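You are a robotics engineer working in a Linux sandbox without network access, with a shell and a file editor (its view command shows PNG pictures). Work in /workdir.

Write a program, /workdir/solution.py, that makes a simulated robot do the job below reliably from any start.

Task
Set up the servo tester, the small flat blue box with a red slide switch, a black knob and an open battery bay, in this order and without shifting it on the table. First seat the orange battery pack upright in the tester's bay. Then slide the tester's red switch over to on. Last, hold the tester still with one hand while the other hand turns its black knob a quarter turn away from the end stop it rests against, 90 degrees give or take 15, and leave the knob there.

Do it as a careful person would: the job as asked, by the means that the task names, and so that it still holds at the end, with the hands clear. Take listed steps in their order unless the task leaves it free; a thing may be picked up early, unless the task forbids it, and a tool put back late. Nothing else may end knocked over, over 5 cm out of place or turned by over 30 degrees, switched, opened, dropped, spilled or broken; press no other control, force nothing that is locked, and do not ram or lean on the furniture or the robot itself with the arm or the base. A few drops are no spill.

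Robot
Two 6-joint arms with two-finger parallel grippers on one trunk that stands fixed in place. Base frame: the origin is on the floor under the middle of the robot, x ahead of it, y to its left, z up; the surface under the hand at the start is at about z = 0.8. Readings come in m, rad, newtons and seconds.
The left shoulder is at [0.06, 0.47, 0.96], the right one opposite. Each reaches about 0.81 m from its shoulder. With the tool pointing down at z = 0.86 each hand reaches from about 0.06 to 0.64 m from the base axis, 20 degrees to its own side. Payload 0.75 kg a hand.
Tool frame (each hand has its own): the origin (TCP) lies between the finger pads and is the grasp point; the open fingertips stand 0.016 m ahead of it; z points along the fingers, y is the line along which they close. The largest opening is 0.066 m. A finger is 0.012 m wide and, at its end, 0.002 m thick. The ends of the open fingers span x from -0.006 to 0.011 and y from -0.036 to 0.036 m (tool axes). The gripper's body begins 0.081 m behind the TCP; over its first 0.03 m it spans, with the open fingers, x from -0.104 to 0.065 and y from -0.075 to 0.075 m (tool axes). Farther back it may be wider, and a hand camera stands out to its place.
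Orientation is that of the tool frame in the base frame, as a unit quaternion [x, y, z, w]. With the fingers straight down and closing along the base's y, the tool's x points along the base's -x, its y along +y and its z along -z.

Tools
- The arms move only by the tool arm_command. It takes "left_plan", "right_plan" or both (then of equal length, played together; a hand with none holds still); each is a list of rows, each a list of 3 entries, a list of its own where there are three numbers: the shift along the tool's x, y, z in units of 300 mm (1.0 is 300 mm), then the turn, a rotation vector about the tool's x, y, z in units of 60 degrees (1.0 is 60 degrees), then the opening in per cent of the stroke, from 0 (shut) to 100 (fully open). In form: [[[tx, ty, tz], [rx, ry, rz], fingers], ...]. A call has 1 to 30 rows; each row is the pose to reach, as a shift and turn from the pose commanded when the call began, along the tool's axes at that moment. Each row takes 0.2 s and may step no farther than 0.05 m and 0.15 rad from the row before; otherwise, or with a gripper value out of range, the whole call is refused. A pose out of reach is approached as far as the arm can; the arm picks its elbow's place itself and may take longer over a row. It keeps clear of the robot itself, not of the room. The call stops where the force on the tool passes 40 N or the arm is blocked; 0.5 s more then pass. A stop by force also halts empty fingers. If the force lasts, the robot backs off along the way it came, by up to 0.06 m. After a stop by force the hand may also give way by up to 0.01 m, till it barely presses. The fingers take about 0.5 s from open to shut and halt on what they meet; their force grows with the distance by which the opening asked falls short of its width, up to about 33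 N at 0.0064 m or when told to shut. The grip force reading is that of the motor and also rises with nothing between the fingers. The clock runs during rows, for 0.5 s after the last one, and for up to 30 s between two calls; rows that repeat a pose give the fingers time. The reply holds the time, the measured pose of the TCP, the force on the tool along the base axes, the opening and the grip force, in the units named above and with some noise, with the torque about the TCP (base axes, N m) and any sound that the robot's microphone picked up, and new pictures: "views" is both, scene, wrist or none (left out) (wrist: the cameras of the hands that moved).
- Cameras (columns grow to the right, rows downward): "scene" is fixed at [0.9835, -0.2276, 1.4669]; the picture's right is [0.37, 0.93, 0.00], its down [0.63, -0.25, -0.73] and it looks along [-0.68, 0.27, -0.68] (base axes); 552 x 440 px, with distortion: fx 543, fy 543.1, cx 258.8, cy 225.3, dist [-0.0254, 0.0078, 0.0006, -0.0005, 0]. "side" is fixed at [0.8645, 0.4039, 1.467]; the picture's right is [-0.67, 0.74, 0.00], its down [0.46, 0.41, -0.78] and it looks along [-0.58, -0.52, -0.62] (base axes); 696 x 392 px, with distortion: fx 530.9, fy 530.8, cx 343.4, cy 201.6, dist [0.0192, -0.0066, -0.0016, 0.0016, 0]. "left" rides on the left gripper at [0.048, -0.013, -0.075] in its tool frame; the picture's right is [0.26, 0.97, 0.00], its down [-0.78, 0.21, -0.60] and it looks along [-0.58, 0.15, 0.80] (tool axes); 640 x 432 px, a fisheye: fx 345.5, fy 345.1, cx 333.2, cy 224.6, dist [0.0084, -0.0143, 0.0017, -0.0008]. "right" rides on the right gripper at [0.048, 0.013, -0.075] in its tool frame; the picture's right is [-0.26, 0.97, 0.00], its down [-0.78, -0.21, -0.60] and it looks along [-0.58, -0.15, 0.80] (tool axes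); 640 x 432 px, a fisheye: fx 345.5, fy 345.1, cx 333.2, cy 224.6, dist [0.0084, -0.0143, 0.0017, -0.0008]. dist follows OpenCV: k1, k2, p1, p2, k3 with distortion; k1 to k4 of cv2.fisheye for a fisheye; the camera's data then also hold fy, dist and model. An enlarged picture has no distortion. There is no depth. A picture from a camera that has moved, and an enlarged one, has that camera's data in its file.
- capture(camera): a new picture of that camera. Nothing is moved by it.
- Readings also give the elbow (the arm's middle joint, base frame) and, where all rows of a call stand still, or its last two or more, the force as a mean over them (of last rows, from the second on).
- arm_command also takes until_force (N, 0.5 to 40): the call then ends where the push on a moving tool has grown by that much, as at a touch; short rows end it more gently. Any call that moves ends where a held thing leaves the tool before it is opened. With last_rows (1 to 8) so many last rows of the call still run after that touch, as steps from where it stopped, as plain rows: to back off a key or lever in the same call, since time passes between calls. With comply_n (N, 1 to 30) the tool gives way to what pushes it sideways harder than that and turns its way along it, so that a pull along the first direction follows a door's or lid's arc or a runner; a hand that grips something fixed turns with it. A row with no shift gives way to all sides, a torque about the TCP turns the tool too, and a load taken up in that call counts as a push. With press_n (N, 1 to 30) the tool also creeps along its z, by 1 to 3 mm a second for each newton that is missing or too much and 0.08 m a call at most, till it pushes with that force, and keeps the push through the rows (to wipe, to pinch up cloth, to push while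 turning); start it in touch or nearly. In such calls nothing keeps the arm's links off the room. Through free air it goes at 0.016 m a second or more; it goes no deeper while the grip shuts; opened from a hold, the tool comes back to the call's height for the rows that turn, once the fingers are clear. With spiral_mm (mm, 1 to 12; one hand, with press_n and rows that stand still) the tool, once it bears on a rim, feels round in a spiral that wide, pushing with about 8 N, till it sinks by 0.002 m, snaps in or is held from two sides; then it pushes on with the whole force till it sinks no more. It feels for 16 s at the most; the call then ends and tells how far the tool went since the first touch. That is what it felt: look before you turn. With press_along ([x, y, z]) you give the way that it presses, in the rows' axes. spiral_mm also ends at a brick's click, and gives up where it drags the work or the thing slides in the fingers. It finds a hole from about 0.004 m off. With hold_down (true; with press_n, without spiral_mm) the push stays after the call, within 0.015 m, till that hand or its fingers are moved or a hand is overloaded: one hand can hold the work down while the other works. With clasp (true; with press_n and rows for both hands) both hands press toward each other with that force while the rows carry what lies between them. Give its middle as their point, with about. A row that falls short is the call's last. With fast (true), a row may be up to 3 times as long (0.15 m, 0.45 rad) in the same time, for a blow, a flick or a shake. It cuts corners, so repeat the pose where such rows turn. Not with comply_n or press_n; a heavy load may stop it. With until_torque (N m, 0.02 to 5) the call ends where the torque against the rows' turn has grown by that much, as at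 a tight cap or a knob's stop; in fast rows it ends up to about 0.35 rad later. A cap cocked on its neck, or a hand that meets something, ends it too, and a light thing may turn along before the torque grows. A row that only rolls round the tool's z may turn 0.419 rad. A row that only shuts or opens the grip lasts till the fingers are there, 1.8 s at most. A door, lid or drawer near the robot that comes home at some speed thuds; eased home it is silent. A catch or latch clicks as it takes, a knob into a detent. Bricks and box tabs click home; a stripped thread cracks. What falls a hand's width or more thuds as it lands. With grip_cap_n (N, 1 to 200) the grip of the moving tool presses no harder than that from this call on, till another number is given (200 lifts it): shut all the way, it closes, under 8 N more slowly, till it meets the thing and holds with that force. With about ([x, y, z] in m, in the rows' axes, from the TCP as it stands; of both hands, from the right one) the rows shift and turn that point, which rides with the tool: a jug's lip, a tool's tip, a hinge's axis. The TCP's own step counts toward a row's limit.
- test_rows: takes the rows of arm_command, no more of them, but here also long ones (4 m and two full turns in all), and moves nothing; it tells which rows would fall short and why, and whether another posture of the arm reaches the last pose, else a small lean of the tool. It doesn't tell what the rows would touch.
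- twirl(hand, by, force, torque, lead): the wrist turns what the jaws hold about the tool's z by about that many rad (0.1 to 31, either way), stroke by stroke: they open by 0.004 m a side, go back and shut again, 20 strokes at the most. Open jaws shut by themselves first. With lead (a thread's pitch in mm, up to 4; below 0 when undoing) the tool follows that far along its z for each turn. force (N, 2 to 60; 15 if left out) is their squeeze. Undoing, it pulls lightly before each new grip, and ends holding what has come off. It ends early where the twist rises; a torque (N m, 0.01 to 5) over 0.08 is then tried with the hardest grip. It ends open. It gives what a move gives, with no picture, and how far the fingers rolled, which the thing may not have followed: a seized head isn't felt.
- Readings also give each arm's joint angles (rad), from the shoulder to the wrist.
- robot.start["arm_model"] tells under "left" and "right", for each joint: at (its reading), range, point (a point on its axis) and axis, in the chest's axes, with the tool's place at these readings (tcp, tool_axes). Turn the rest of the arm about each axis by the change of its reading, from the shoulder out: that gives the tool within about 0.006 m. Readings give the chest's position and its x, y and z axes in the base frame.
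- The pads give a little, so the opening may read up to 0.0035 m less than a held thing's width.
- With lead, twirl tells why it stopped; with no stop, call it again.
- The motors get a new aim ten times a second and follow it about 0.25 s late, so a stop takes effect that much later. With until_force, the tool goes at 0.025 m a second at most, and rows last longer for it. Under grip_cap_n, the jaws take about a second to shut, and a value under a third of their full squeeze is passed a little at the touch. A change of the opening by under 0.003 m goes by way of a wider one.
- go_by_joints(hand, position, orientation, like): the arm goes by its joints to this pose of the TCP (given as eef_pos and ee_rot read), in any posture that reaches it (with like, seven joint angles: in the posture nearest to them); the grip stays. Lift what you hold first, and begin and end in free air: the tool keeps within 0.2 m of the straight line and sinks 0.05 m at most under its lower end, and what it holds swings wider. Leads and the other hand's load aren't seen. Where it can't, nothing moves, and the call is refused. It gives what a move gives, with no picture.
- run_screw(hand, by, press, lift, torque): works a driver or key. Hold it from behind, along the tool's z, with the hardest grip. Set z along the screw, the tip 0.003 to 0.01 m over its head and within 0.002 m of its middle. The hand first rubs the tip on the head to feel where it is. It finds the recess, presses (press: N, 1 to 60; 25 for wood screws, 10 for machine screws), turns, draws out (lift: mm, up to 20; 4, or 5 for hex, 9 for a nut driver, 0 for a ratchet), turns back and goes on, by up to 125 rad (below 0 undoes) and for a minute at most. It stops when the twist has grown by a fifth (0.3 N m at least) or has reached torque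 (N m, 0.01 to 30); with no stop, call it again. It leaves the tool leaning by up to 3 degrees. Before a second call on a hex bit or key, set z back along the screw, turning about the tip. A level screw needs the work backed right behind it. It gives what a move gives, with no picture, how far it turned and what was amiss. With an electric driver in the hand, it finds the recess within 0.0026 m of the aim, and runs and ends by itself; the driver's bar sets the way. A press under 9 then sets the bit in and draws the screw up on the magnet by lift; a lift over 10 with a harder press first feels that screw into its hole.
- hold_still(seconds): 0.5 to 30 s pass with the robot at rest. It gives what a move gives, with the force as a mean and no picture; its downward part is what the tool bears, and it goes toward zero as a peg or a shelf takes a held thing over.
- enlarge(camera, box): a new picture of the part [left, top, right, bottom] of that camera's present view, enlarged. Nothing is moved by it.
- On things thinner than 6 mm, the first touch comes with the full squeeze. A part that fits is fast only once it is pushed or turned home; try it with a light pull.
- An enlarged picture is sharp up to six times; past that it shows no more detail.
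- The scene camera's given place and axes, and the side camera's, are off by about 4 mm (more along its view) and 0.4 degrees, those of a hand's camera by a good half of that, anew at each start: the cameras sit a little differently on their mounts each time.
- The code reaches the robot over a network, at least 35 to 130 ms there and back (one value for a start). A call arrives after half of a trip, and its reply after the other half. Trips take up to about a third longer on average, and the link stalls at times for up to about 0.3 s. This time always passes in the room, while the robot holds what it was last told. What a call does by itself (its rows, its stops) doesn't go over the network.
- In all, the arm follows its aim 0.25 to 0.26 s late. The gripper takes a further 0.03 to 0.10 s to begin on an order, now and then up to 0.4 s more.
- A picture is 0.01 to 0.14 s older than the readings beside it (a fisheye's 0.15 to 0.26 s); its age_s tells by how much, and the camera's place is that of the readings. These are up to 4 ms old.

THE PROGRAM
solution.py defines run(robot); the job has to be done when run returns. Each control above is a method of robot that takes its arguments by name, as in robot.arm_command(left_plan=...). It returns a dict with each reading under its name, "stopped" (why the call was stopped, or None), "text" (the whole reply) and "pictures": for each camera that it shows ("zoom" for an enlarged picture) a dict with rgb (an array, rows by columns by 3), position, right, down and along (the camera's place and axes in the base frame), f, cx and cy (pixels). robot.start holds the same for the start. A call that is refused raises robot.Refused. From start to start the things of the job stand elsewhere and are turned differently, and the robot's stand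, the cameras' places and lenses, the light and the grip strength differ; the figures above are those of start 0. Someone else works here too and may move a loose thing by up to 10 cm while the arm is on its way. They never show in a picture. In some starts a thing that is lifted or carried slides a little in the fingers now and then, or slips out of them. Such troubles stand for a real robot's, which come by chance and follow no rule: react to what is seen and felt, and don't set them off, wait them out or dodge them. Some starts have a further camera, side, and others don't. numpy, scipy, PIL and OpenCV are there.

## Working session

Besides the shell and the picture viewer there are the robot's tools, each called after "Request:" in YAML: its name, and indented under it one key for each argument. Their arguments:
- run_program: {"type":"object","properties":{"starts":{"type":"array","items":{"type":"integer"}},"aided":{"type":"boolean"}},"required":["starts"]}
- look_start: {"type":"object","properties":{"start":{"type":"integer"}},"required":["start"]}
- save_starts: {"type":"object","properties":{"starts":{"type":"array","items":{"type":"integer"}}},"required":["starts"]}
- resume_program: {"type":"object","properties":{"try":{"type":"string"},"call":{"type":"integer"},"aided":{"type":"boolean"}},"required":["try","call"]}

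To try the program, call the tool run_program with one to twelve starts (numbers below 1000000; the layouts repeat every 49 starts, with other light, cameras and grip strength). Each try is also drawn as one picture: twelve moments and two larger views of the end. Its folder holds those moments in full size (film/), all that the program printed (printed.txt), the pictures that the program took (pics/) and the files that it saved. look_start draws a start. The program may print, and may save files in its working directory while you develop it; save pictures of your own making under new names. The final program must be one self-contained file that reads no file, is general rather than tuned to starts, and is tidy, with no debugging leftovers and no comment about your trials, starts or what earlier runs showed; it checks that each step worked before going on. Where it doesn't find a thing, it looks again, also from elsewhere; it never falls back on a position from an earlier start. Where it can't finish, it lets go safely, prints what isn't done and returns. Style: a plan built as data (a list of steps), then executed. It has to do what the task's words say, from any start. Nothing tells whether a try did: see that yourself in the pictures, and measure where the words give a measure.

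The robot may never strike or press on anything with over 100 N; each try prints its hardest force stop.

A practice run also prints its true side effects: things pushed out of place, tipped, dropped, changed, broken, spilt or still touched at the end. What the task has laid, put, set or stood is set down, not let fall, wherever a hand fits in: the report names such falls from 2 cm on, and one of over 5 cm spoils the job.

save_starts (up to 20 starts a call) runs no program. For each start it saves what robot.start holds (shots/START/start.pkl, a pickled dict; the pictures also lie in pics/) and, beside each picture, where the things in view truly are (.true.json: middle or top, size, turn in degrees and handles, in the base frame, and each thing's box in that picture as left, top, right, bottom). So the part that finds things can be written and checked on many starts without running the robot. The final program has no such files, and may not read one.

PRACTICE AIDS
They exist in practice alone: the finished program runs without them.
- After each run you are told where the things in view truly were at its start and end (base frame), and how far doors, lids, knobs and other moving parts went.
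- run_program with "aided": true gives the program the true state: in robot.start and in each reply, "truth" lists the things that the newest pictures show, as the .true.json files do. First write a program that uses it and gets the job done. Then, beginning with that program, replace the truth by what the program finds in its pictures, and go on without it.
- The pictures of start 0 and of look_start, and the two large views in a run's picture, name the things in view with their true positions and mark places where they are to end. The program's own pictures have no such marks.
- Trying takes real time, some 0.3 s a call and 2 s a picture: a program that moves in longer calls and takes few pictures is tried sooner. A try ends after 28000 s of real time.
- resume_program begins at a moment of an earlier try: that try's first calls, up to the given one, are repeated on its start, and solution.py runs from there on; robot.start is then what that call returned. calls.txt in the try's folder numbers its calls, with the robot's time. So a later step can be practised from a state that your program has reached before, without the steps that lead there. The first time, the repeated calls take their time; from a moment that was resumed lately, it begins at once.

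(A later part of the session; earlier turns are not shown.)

View /tmp/a.png

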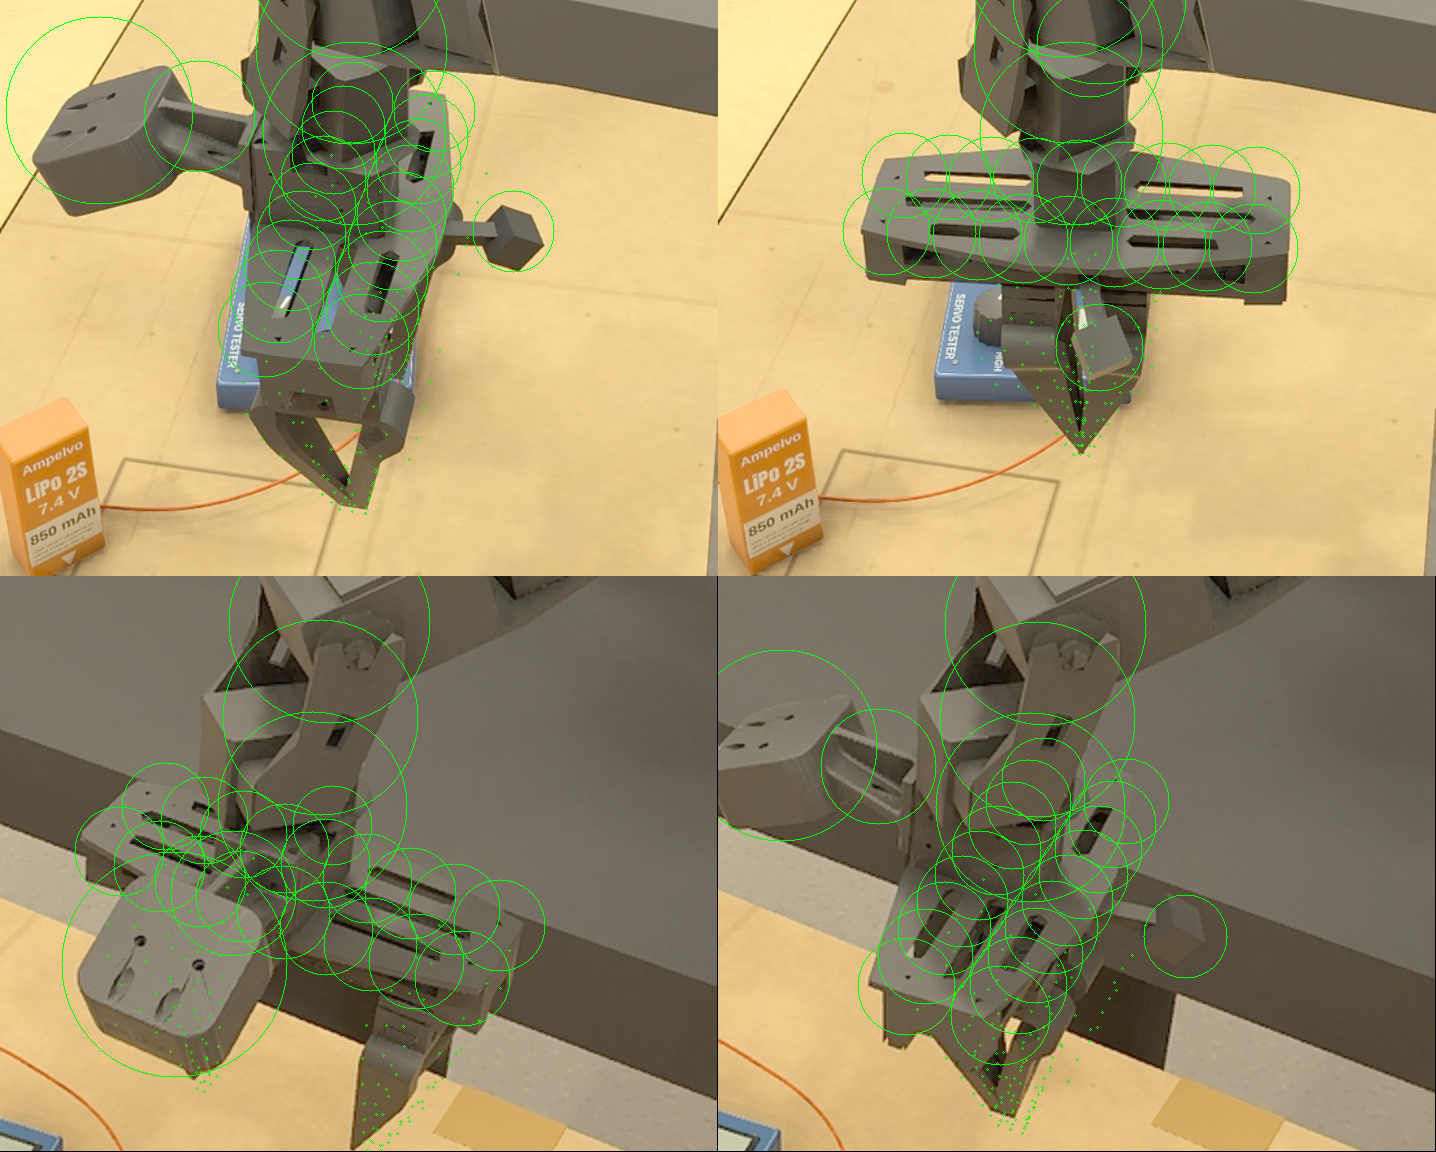

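```bash
cd /workdir; ls; ls dev runs; cat dev/geom.py
```

```text
dev
layouts.json
mont.py
pics
runs
shots
solution.py
start0
summ.py
summ2.py
tile.py
dev:
a1.py
a2.py
a3.py
a4.py
a5.py
a6.py
a7.py
a8.py
arm.py
base.py
dbg.py
e1.py
e2.py
geom.py
plan.py
t_plan.py
vision.py

runs:
003_start3
004_start4
005_start8
006_start3
006_start8
import itertools
from collections import namedtuple

import cv2
import numpy as np
from scipy.linalg import block_diag
from scipy.spatial import cKDTree
from scipy.spatial.transform import Rotation

MM = 0.001
TABLE = 0.8
UP = np.array([0.0, 0.0, 1.0])
rad, inv, norm = np.radians, np.linalg.inv, np.linalg.norm


# ------------------------------------------------------------------ geometry

def frame(p=(0, 0, 0), R=None):
    T = np.eye(4)
    T[:3, 3] = p
    if R is not None:
        T[:3, :3] = R
    return T


def turn(v):
    return Rotation.from_rotvec(v).as_matrix()


def rotvec(R):
    return Rotation.from_matrix(R).as_rotvec()


def carry(T, points):
    return np.asarray(points) @ T[:3, :3].T + T[:3, 3]


def unit(v):
    return v / np.maximum(norm(v, axis=-1, keepdims=True), 1e-12)


def wrap(angle):
    return (angle + np.pi) % (2 * np.pi) - np.pi


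def heading(v):
    return np.arctan2(v[1], v[0])


def flat(x, y, yaw, z=TABLE):
    return frame([x, y, z], turn(UP * yaw))


def moved(T, shift=(0, 0, 0), spin=(0, 0, 0), pivot=None):
    """T turned about a pivot (its own origin if none), then shifted, both in base axes."""
    R = turn(np.asarray(spin, float))
    pivot = T[:3, 3] if pivot is None else pivot
    return frame(pivot + R @ (T[:3, 3] - pivot) + shift, R @ T[:3, :3])


def blend(A, B, t):
    return moved(A, t * (B[:3, 3] - A[:3, 3]), t * rotvec(B[:3, :3] @ A[:3, :3].T))


def gap(A, B):
    return norm(A[:3, 3] - B[:3, 3]), norm(rotvec(A[:3, :3].T @ B[:3, :3]))


def lean(azimuth, tilt):
    """Tool axes with the fingers tilted from straight down toward an azimuth."""
    return turn(UP * azimuth) @ turn([0, np.pi - tilt, 0])


def block(centre, size):
    """Low and high corner, in metres, of a box given in millimetres."""
    return (np.array(centre) + np.outer([-0.5, 0.5], size)) * MM


def corners(box):
    return np.array(list(itertools.product(*box.T)))
```

```bash
cd /workdir; cat dev/vision.py
```

```text
from geom import *
# ------------------------------------------------------------------ the things' shapes
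# Tester frame: origin on the table under its middle, x from OFF toward ON.
# Battery frame: origin in its middle, x along its width, z from its foot to its top.

PANEL, BAY_FLOOR, BAY_RIM = 18 * MM, 22 * MM, 44 * MM
CASE = block([0, 0, 10], [130, 90, 16])
BAY = block([-38, 22, 30.2], [46, 34, 28.4])
PLUG = block([0, 18, 26], [9, 6, 16])
SWITCH = block([-46, -24, 24.6], [12, 14, 13.2])
KNOB = block([34, -18, 26], [24.8, 24.8, 16])
DISPLAY = block([38, 26, 19.25], [36.2, 14.2, 0])
OUTLINE = block([0, 0, 18], [126.65, 87.15, 0])
PACK = block([0, 0, 0], [34, 22, 72])
SWITCH_TRAVEL = 12 * MM
FINGER = np.array([[-1.3, 0, 16.3], [8.3, 0, 16.3], [8.3, 2.9, 16.3], [-16, 4, -25], [14.75, 15.8, -15]])


def is_blue(c):
    return c[..., 2] > 1.12 * c[..., 0] + 2


def is_orange(c):
    return (c[..., 1] < 0.64 * c[..., 0]) & (c[..., 2] < 0.55 * c[..., 1]) & (c[..., 0] > 45)


def is_red(c):
    return (c[..., 1] < 0.48 * c[..., 0]) & (c[..., 2] > 0.5 * c[..., 1]) & (c[..., 0] > 50)


def is_dark(c):
    return (c.max(axis=-1) < 66) & ~is_blue(c)


def is_pale(c):
    return (c[..., 1] > 0.88 * c[..., 0]) & (c[..., 1] > 85) & ~is_blue(c)


def is_table(c):
    return (c[..., 1] > 0.6 * c[..., 0]) & (c[..., 2] < 0.7 * c[..., 1]) & (c[..., 0] > 66)


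# Kind of edge: a colour mix that falls across it, and tests for its inner and outer side.
EDGE_KINDS = {
    'case': ((-1.0, 0, 1.0), lambda a, b: is_blue(a) & is_table(b)),
    'outline': ((0, 0.5, 0.5), lambda a, b: is_blue(a) & ~is_dark(b)),
    'display': ((0, 1.0, 0), lambda a, b: is_pale(a) & (b[..., 1] < 0.75 * a[..., 1])),
    'switch': ((1.0, -0.5, -0.5), lambda a, b: is_red(a) & ~is_red(b) & ~is_dark(b)),
    'knob': ((1.0, 0, -1.0), lambda a, b: ~is_blue(a) & (a[..., 0] < 130) & is_blue(b)),
    'finger': ((-0.5, -0.5, 0), lambda a, b: (a[..., 0] < 110) & (b.max(axis=-1) > 1.5 * a.max(axis=-1))),
    'pack': ((1.0, -1.33, 0), lambda a, b: is_orange(a) & ~is_orange(b) & ~is_dark(b)),
}


def box_edges(box, radius, spacing=3 * MM):
    """Rows of point, tangent and the two face normals along the edges of a rounded box."""
    core = box + np.outer([1, -1], [radius] * 3)
    rows = []
    for i, j, k in ((0, 1, 2), (1, 2, 0), (2, 0, 1)):
        count = max(3, int((core[1, i] - core[0, i]) / spacing))
        for s, a, b in itertools.product((np.arange(count) + 1) / (count + 1), (0, 1), (0, 1)):
            point = np.empty(3)
            point[[i, j, k]] = core[0, i] + s * (core[1, i] - core[0, i]), core[a, j], core[b, k]
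            rows.append([point, np.eye(3)[i], np.eye(3)[j] * (2 * a - 1), np.eye(3)[k] * (2 * b - 1)])
    return np.array(rows)


def box_outline(box, radius):
    """A function that gives the rounded box's contour as seen from an eye point."""
    P, T, A, B = box_edges(box, radius).transpose(1, 0, 2)

    def contour(eye):
        sight = eye - P
        seen = ((A * sight).sum(1) - radius) * ((B * sight).sum(1) - radius) < 0
        out = unit(np.cross(T, sight))
        out *= np.sign((out * (A + B)).sum(1))[:, None]
        return (P + radius * out)[seen], T[seen], out[seen]
    return contour


def decal_outline(box, trim, spacing):
    """The same for a rectangle that lies flat on the tester, less its corners."""
    rows = []
    for i, side in itertools.product((0, 1), (0, 1)):
        for s in np.linspace(box[0, i] + trim, box[1, i] - trim, int((box[1, i] - box[0, i]) / spacing)):
            point = box[side].copy()
            point[i] = s
            rows.append([point, np.eye(3)[i], np.eye(3)[1 - i] * (2 * side - 1)])
    return lambda eye: np.array(rows).transpose(1, 0, 2)


def knob_outline(box, taper=1.6 * MM):
    """The same for the knob: the far rim of its top, the near rim of its foot and its flanks."""
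    middle, radius = box.mean(0), (box[1, 0] - box[0, 0]) / 2
    angle = np.linspace(0, 2 * np.pi, 28, endpoint=False)
    out = np.c_[np.cos(angle), np.sin(angle), 0 * angle]

    def contour(eye):
        toward = unit((eye - middle) * [1, 1, 0])
        facing = out @ toward
        top = middle + out * (radius - taper) + UP * (box[1, 2] - middle[2])
        foot = middle + out * radius + UP * (box[0, 2] - middle[2])
        far, near = facing < -0.3, facing > 0.3
        parts = [(top[far], np.cross(UP, out[far]), out[far]), (foot[near], np.cross(UP, out[near]), out[near])]
        for side in (np.cross(UP, toward), np.cross(toward, UP)):
            s = np.linspace(-0.35, 0.35, 4)[:, None]
            flank = middle + side * (radius - taper * (s + 0.5)) + UP * s * (box[1, 2] - box[0, 2])
            parts.append((flank, np.tile(UP, (4, 1)), np.tile(side, (4, 1))))
        return [np.vstack(column) for column in zip(*parts)]
    return contour


def finger_outline(opening):
    """The same for the edges of both fingertips that a hand's own camera sees, in the tool frame."""
    rows = []
    for side in (-1, 1):
        far, near, outer, far_root, outer_root = (FINGER * MM + [0, opening / 2, 0]) * [1, side, 1]
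        for a, b, count, out in ((far, near, 8, UP), (far, far_root, 14, [0, -side, 0]), (outer, outer_root, 14, UP)):
            rows += [[a + s * (b - a), unit(b - a), out] for s in np.linspace(0.12, 0.88, count)]
    return lambda eye: np.array(rows, float).transpose(1, 0, 2)


def blocked(points, eye, box):
    """Whether the lines from the points to the eye pass through the box."""
    ray = eye - points
    ray[np.abs(ray) < 1e-9] = 1e-9
    ends = (box[:, None, :] - points) / ray
    enter, leave = ends.min(0).max(1), ends.max(0).min(1)
    return (leave > np.maximum(enter, 0)) & (enter < 1)


def spread(shift, spin):
    """Covariance of a pose from its standard deviations along and about the base axes."""
    return np.diag(np.maximum(np.r_[np.broadcast_to(shift, 3), np.broadcast_to(spin, 3)], 1e-6) ** 2)


def on_table(shift, spin):
    return spread([shift, shift, 0], [0, 0, spin])


class Node:
    """A pose to be fitted, with what was believed of it beforehand and how firmly."""

    def __init__(self, pose, doubt, pivot=None):
        self.pose, self.prior = pose.copy(), pose.copy()
        self.doubt = self.prior_doubt = doubt
        self.pivot = np.zeros(3) if pivot is None else carry(inv(pose), pivot)

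    def drift(self):
        return np.r_[carry(self.pose, self.pivot) - carry(self.prior, self.pivot),
                     rotvec(self.pose[:3, :3] @ self.prior[:3, :3].T)]


class Body(Node):
    """A thing as parts: (kind of edge, contour function, solid box or None)."""

    def __init__(self, parts, pose, doubt=spread(0, 0)):
        super().__init__(pose, doubt)
        self.parts = parts


def tester_parts():
    return [('case', box_outline(CASE, 2.1 * MM), CASE), ('case', box_outline(BAY, 2.5 * MM), BAY),
            ('outline', decal_outline(OUTLINE, 5 * MM, 3 * MM), None),
            ('display', decal_outline(DISPLAY, 2 * MM, 2 * MM), None),
            ('knob', knob_outline(KNOB), KNOB), (None, None, PLUG)]


TESTER_PARTS = tester_parts()
SWITCH_PARTS = [('switch', box_outline(SWITCH, 2.4 * MM), SWITCH)]
PACK_PARTS = [('pack', box_outline(PACK, 1.5 * MM), PACK)]


# ------------------------------------------------------------------ pictures

def camera_pose(picture):
    U, _, V = np.linalg.svd(np.column_stack([picture[k] for k in ('right', 'down', 'along')]))
    return frame(picture['position'], U @ V)


class View(Node):
    """A picture with its lens and the pose of its camera."""

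    def __init__(self, picture, pose, doubt=spread(0, 0), pivot=None):
        super().__init__(pose, doubt, pivot)
        self.picture = picture
        self.rgb = picture['rgb'].astype(np.float32)

    def project(self, points):
        pic = self.picture
        x, y, z = np.moveaxis(carry(inv(self.pose), points), -1, 0)
        k = pic.get('dist', np.zeros(5))
        if pic.get('model') == 'fisheye':
            r = np.hypot(x, y) + 1e-12
            a = np.minimum(np.arctan2(r, z), 1.4)
            scale = a * (1 + k[0] * a ** 2 + k[1] * a ** 4 + k[2] * a ** 6 + k[3] * a ** 8) / r
            u, v = x * scale, y * scale
        else:
            x, y = x / np.maximum(z, 1e-3), y / np.maximum(z, 1e-3)
            r2 = np.minimum(x * x + y * y, 2.0)
            scale = 1 + k[0] * r2 + k[1] * r2 ** 2
            u = x * scale + 2 * k[2] * x * y + k[3] * (r2 + 2 * x * x)
            v = y * scale + 2 * k[3] * x * y + k[2] * (r2 + 2 * y * y)
        return np.stack([pic['cx'] + pic['f'] * u, pic['cy'] + pic.get('fy', pic['f']) * v], -1)

    def meet(self, pixel, height):
        """Where the ray through a pixel meets a level plane (lens distortion left out)."""
        pic = self.picture
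        xy = (np.asarray(pixel) - [pic['cx'], pic['cy']]) / pic['f']
        depth = norm(xy) / np.tan(norm(xy) + 1e-9) if pic.get('model') == 'fisheye' else 1.0
        ray = self.pose[:3, :3] @ np.r_[xy, depth]
        return self.pose[:3, 3] + ray * (height - self.pose[2, 3]) / min(ray[2], -1e-3)

    def inside(self, pixels, margin=0):
        height, width = self.rgb.shape[:2]
        return ((pixels >= margin) & (pixels <= np.array([width, height]) - 1 - margin)).all(-1)

    def colours(self, pixels):
        grid = pixels.astype(np.float32)
        return cv2.remap(self.rgb, grid[..., 0], grid[..., 1], cv2.INTER_LINEAR, borderMode=cv2.BORDER_REPLICATE)

    def hidden(self, points, bodies, skip=None):
        result = np.zeros(len(points), bool)
        for body in bodies:
            back = inv(body.pose)
            for _, _, solid in body.parts:
                if solid is not None and solid is not skip:
                    result |= blocked(carry(back, points), carry(back, self.pose[:3, 3]), solid)
        return result


def find_edges(view, body, bodies, reach):
    """Looks across each visible piece of the body's contour, `reach` metres each way, for its edge.

    Gives the pieces' points, the picture normals, the edges' pixels and the pieces looked at."""
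    eye = view.pose[:3, 3]
    found, looked = [], 0
    for kind, contour, solid in body.parts:
        if kind is None:
            continue
        P, T, out = contour(carry(inv(body.pose), eye))
        world = carry(body.pose, P)
        pixel = view.project(world)
        keep = view.inside(pixel, 4) & (world[:, 2] > TABLE - 0.01)
        keep &= ~view.hidden(world + UP * 0.3 * MM, bodies, solid)
        if not keep.any():
            continue
        P, T, out, world, pixel = P[keep], T[keep], out[keep], world[keep], pixel[keep]
        normal = unit(view.project(carry(body.pose, P + T * MM)) - pixel) @ [[0, 1], [-1, 0]]
        across = ((view.project(carry(body.pose, P + out * MM)) - pixel) * normal).sum(1)
        normal *= np.sign(across)[:, None]
        scale = view.picture['f'] / norm(world - eye, axis=1).mean()
        span, side = int(np.clip(reach * scale, 2, 45)), int(np.clip(0.8 * MM * scale, 3, 4))
        if kind == 'outline' and reach > 1.6 * MM:
            continue
        steps = np.arange(-span - side, span + side + 1)
        rays = pixel[:, None] + steps[:, None] * normal[:, None]
        sideways = (normal @ [[0, 1], [-1, 0]])[:, None]
        colour = np.mean([view.colours(rays + k * sideways) for k in (-1.5, 0, 1.5)], 0)
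        mix, test = EDGE_KINDS[kind]
        level = colour @ np.array(mix, np.float32)
        if kind == 'outline':
            strength = level - np.maximum(np.roll(level, 2, 1), np.roll(level, -2, 1))
            strength[np.abs(across) < 1.5] = 0
            shape = level
        else:
            strength = shape = np.roll(level, 1, 1) - np.roll(level, -1, 1)
        good = (shape >= np.roll(shape, 1, 1)) & (shape > np.roll(shape, -1, 1)) & (strength > 8)
        good &= test(np.roll(colour, side, 1), np.roll(colour, -side, 1))
        good &= (np.abs(steps) <= span) & view.inside(rays, side)
        merit = np.where(good, strength / (1 + (2 * steps / span) ** 2), 0)
        row = np.flatnonzero(merit.max(1) > 0)
        at = merit.argmax(1)[row]
        before, peak, after = (shape[row, at + k] for k in (-1, 0, 1))
        offset = steps[at] + 0.5 * (before - after) / (before - 2 * peak + after - 1e-6)
        edge = pixel[row] + offset[:, None] * normal[row]
        found.append(np.c_[P[row], normal[row], edge])
        looked += len(P)
    return (np.vstack(found) if found else np.zeros((0, 7))), looked


def fit(views, bodies, reach):
    """Moves cameras and things, within their priors, until the contours lie on the pictures' edges.

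    Gives for each view and body the number of edge pieces that agree and the number looked at."""
    nodes = views + bodies
    stages = [r for r in (16 * MM, 10 * MM, 6 * MM, 4 * MM, 2.5 * MM) if r <= reach] + [1.5 * MM, 1.2 * MM]
    tally = np.zeros((len(views), len(bodies), 2), int)
    for stage in stages:
        pairs = [(i, j, *find_edges(view, body, bodies, stage))
                 for i, view in enumerate(views) for j, body in enumerate(bodies)]
        for softness in (1.0, 0.5, 0.25, 0.25):
            H = block_diag(*[inv(node.prior_doubt) for node in nodes])
            g = H @ np.concatenate([node.drift() for node in nodes])
            for i, j, edges, looked in pairs:
                view, body = views[i], bodies[j]
                tally[i, j] = 0, looked
                if not len(edges):
                    continue
                world, normal = carry(body.pose, edges[:, :3]), edges[:, 3:5]
                pixels = view.project(world + np.vstack([np.zeros(3), np.eye(3)])[:, None] * 1e-5)
                miss = ((pixels[0] - edges[:, 5:]) * normal).sum(1)
                slope = ((pixels[1:] - pixels[0]) * normal).sum(2).T / 1e-5
                scale = view.picture['f'] / norm(world - view.pose[:3, 3], axis=1)
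                noise = np.hypot(0.5, 0.25 * MM * scale)
                weight = (1 + (miss / np.maximum(softness * stage * scale, noise)) ** 2) ** -2 / (2 * noise) ** 2
                J = np.zeros((len(edges), len(nodes), 6))
                for index, node, sign in ((i, view, -1), (len(views) + j, body, 1)):
                    J[:, index] = sign * np.c_[slope, np.cross(world - carry(node.pose, node.pivot), slope)]
                J = J.reshape(len(edges), -1)
                H += J.T @ (J * weight[:, None])
                g += J.T @ (miss * weight)
                tally[i, j, 0] = (np.abs(miss) < 1.5 * noise).sum()
            for node, step in zip(nodes, -np.linalg.solve(H, g).reshape(-1, 6)):
                node.pose = moved(node.pose, step[:3], step[3:], carry(node.pose, node.pivot))
    doubt = inv(H)
    for k, node in enumerate(nodes):
        node.doubt = doubt[6 * k:6 * k + 6, 6 * k:6 * k + 6]
    return tally


def search(view, parts, poses, span):
    """The pose, among these and their level shifts up to span, whose contours best match the colours."""
    line = np.arange(-span, span + MM, 3 * MM)
    shifts = np.array([(x, y, 0) for x in line for y in line])
    best = 0.0, None
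    for pose in poses:
        body, score = Body(parts, pose), []
        for kind, contour, solid in parts:
            if kind in (None, 'outline'):
                continue
            P, _, out = contour(carry(inv(pose), view.pose[:3, 3]))
            keep = np.flatnonzero(~view.hidden(carry(pose, P + UP * MM), [body], solid))
            keep = keep[::max(1, len(keep) // 24)]
            if len(keep):
                inner, outer = (view.colours(view.project(carry(pose, (P + k * out)[keep]) + shifts[:, None]))
                                for k in (-3.5 * MM, 3.5 * MM))
                score.append(EDGE_KINDS[kind][1](inner, outer).mean(1))
        score = np.mean(score, 0)
        if score.max() > best[0]:
            best = score.max(), moved(pose, shifts[score > score.max() - 1e-6].mean(0))
    return best


def blobs(view, mask, height, least, most):
    """Places on the work area of the mask's patches that are from least to most square metres large."""
    mask = cv2.morphologyEx(mask.astype(np.uint8), cv2.MORPH_OPEN, np.ones((3, 3), np.uint8))
    _, _, stats, centres = cv2.connectedComponentsWithStats(mask)
    places = []
    for k in np.argsort(-stats[1:, cv2.CC_STAT_AREA])[:25] + 1:
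        place = view.meet(centres[k], height)
        area = stats[k, cv2.CC_STAT_AREA] * (norm(place - view.pose[:3, 3]) / view.picture['f']) ** 2
        if least < area < most and 0.18 < place[0] < 0.76 and abs(place[1]) < 0.48:
            places.append(place)
    return places[:4]


def spot_tester(view):
    """Rough poses of the tester in one picture, each with its score."""
    return [search(view, TESTER_PARTS + SWITCH_PARTS,
                   [flat(x, y, yaw) for yaw in rad(np.arange(0, 360, 6))], 18 * MM)
            for x, y, _ in blobs(view, is_blue(view.rgb), TABLE + PANEL, 2e-3, 25e-3)]


def spot_pack(view):
    """The same for the battery pack, standing or lying on either side."""
    rests = [(PACK[1, 2], np.eye(3)), (PACK[1, 1], turn([np.pi / 2, 0, 0])), (PACK[1, 0], turn([0, np.pi / 2, 0]))]
    result = []
    for x, y, _ in blobs(view, is_orange(view.rgb), TABLE + 0.03, 2e-4, 5e-3):
        sight = np.array([x, y, TABLE + 0.03]) - view.pose[:3, 3]
        poses = [frame(view.pose[:3, 3] + sight * (TABLE + height - view.pose[2, 3]) / sight[2], turn(UP * yaw) @ R)
                 for height, R in rests for yaw in rad(np.arange(0, 180, 10))]
        result.append(search(view, PACK_PARTS, poses, 21 * MM))
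    return result
```

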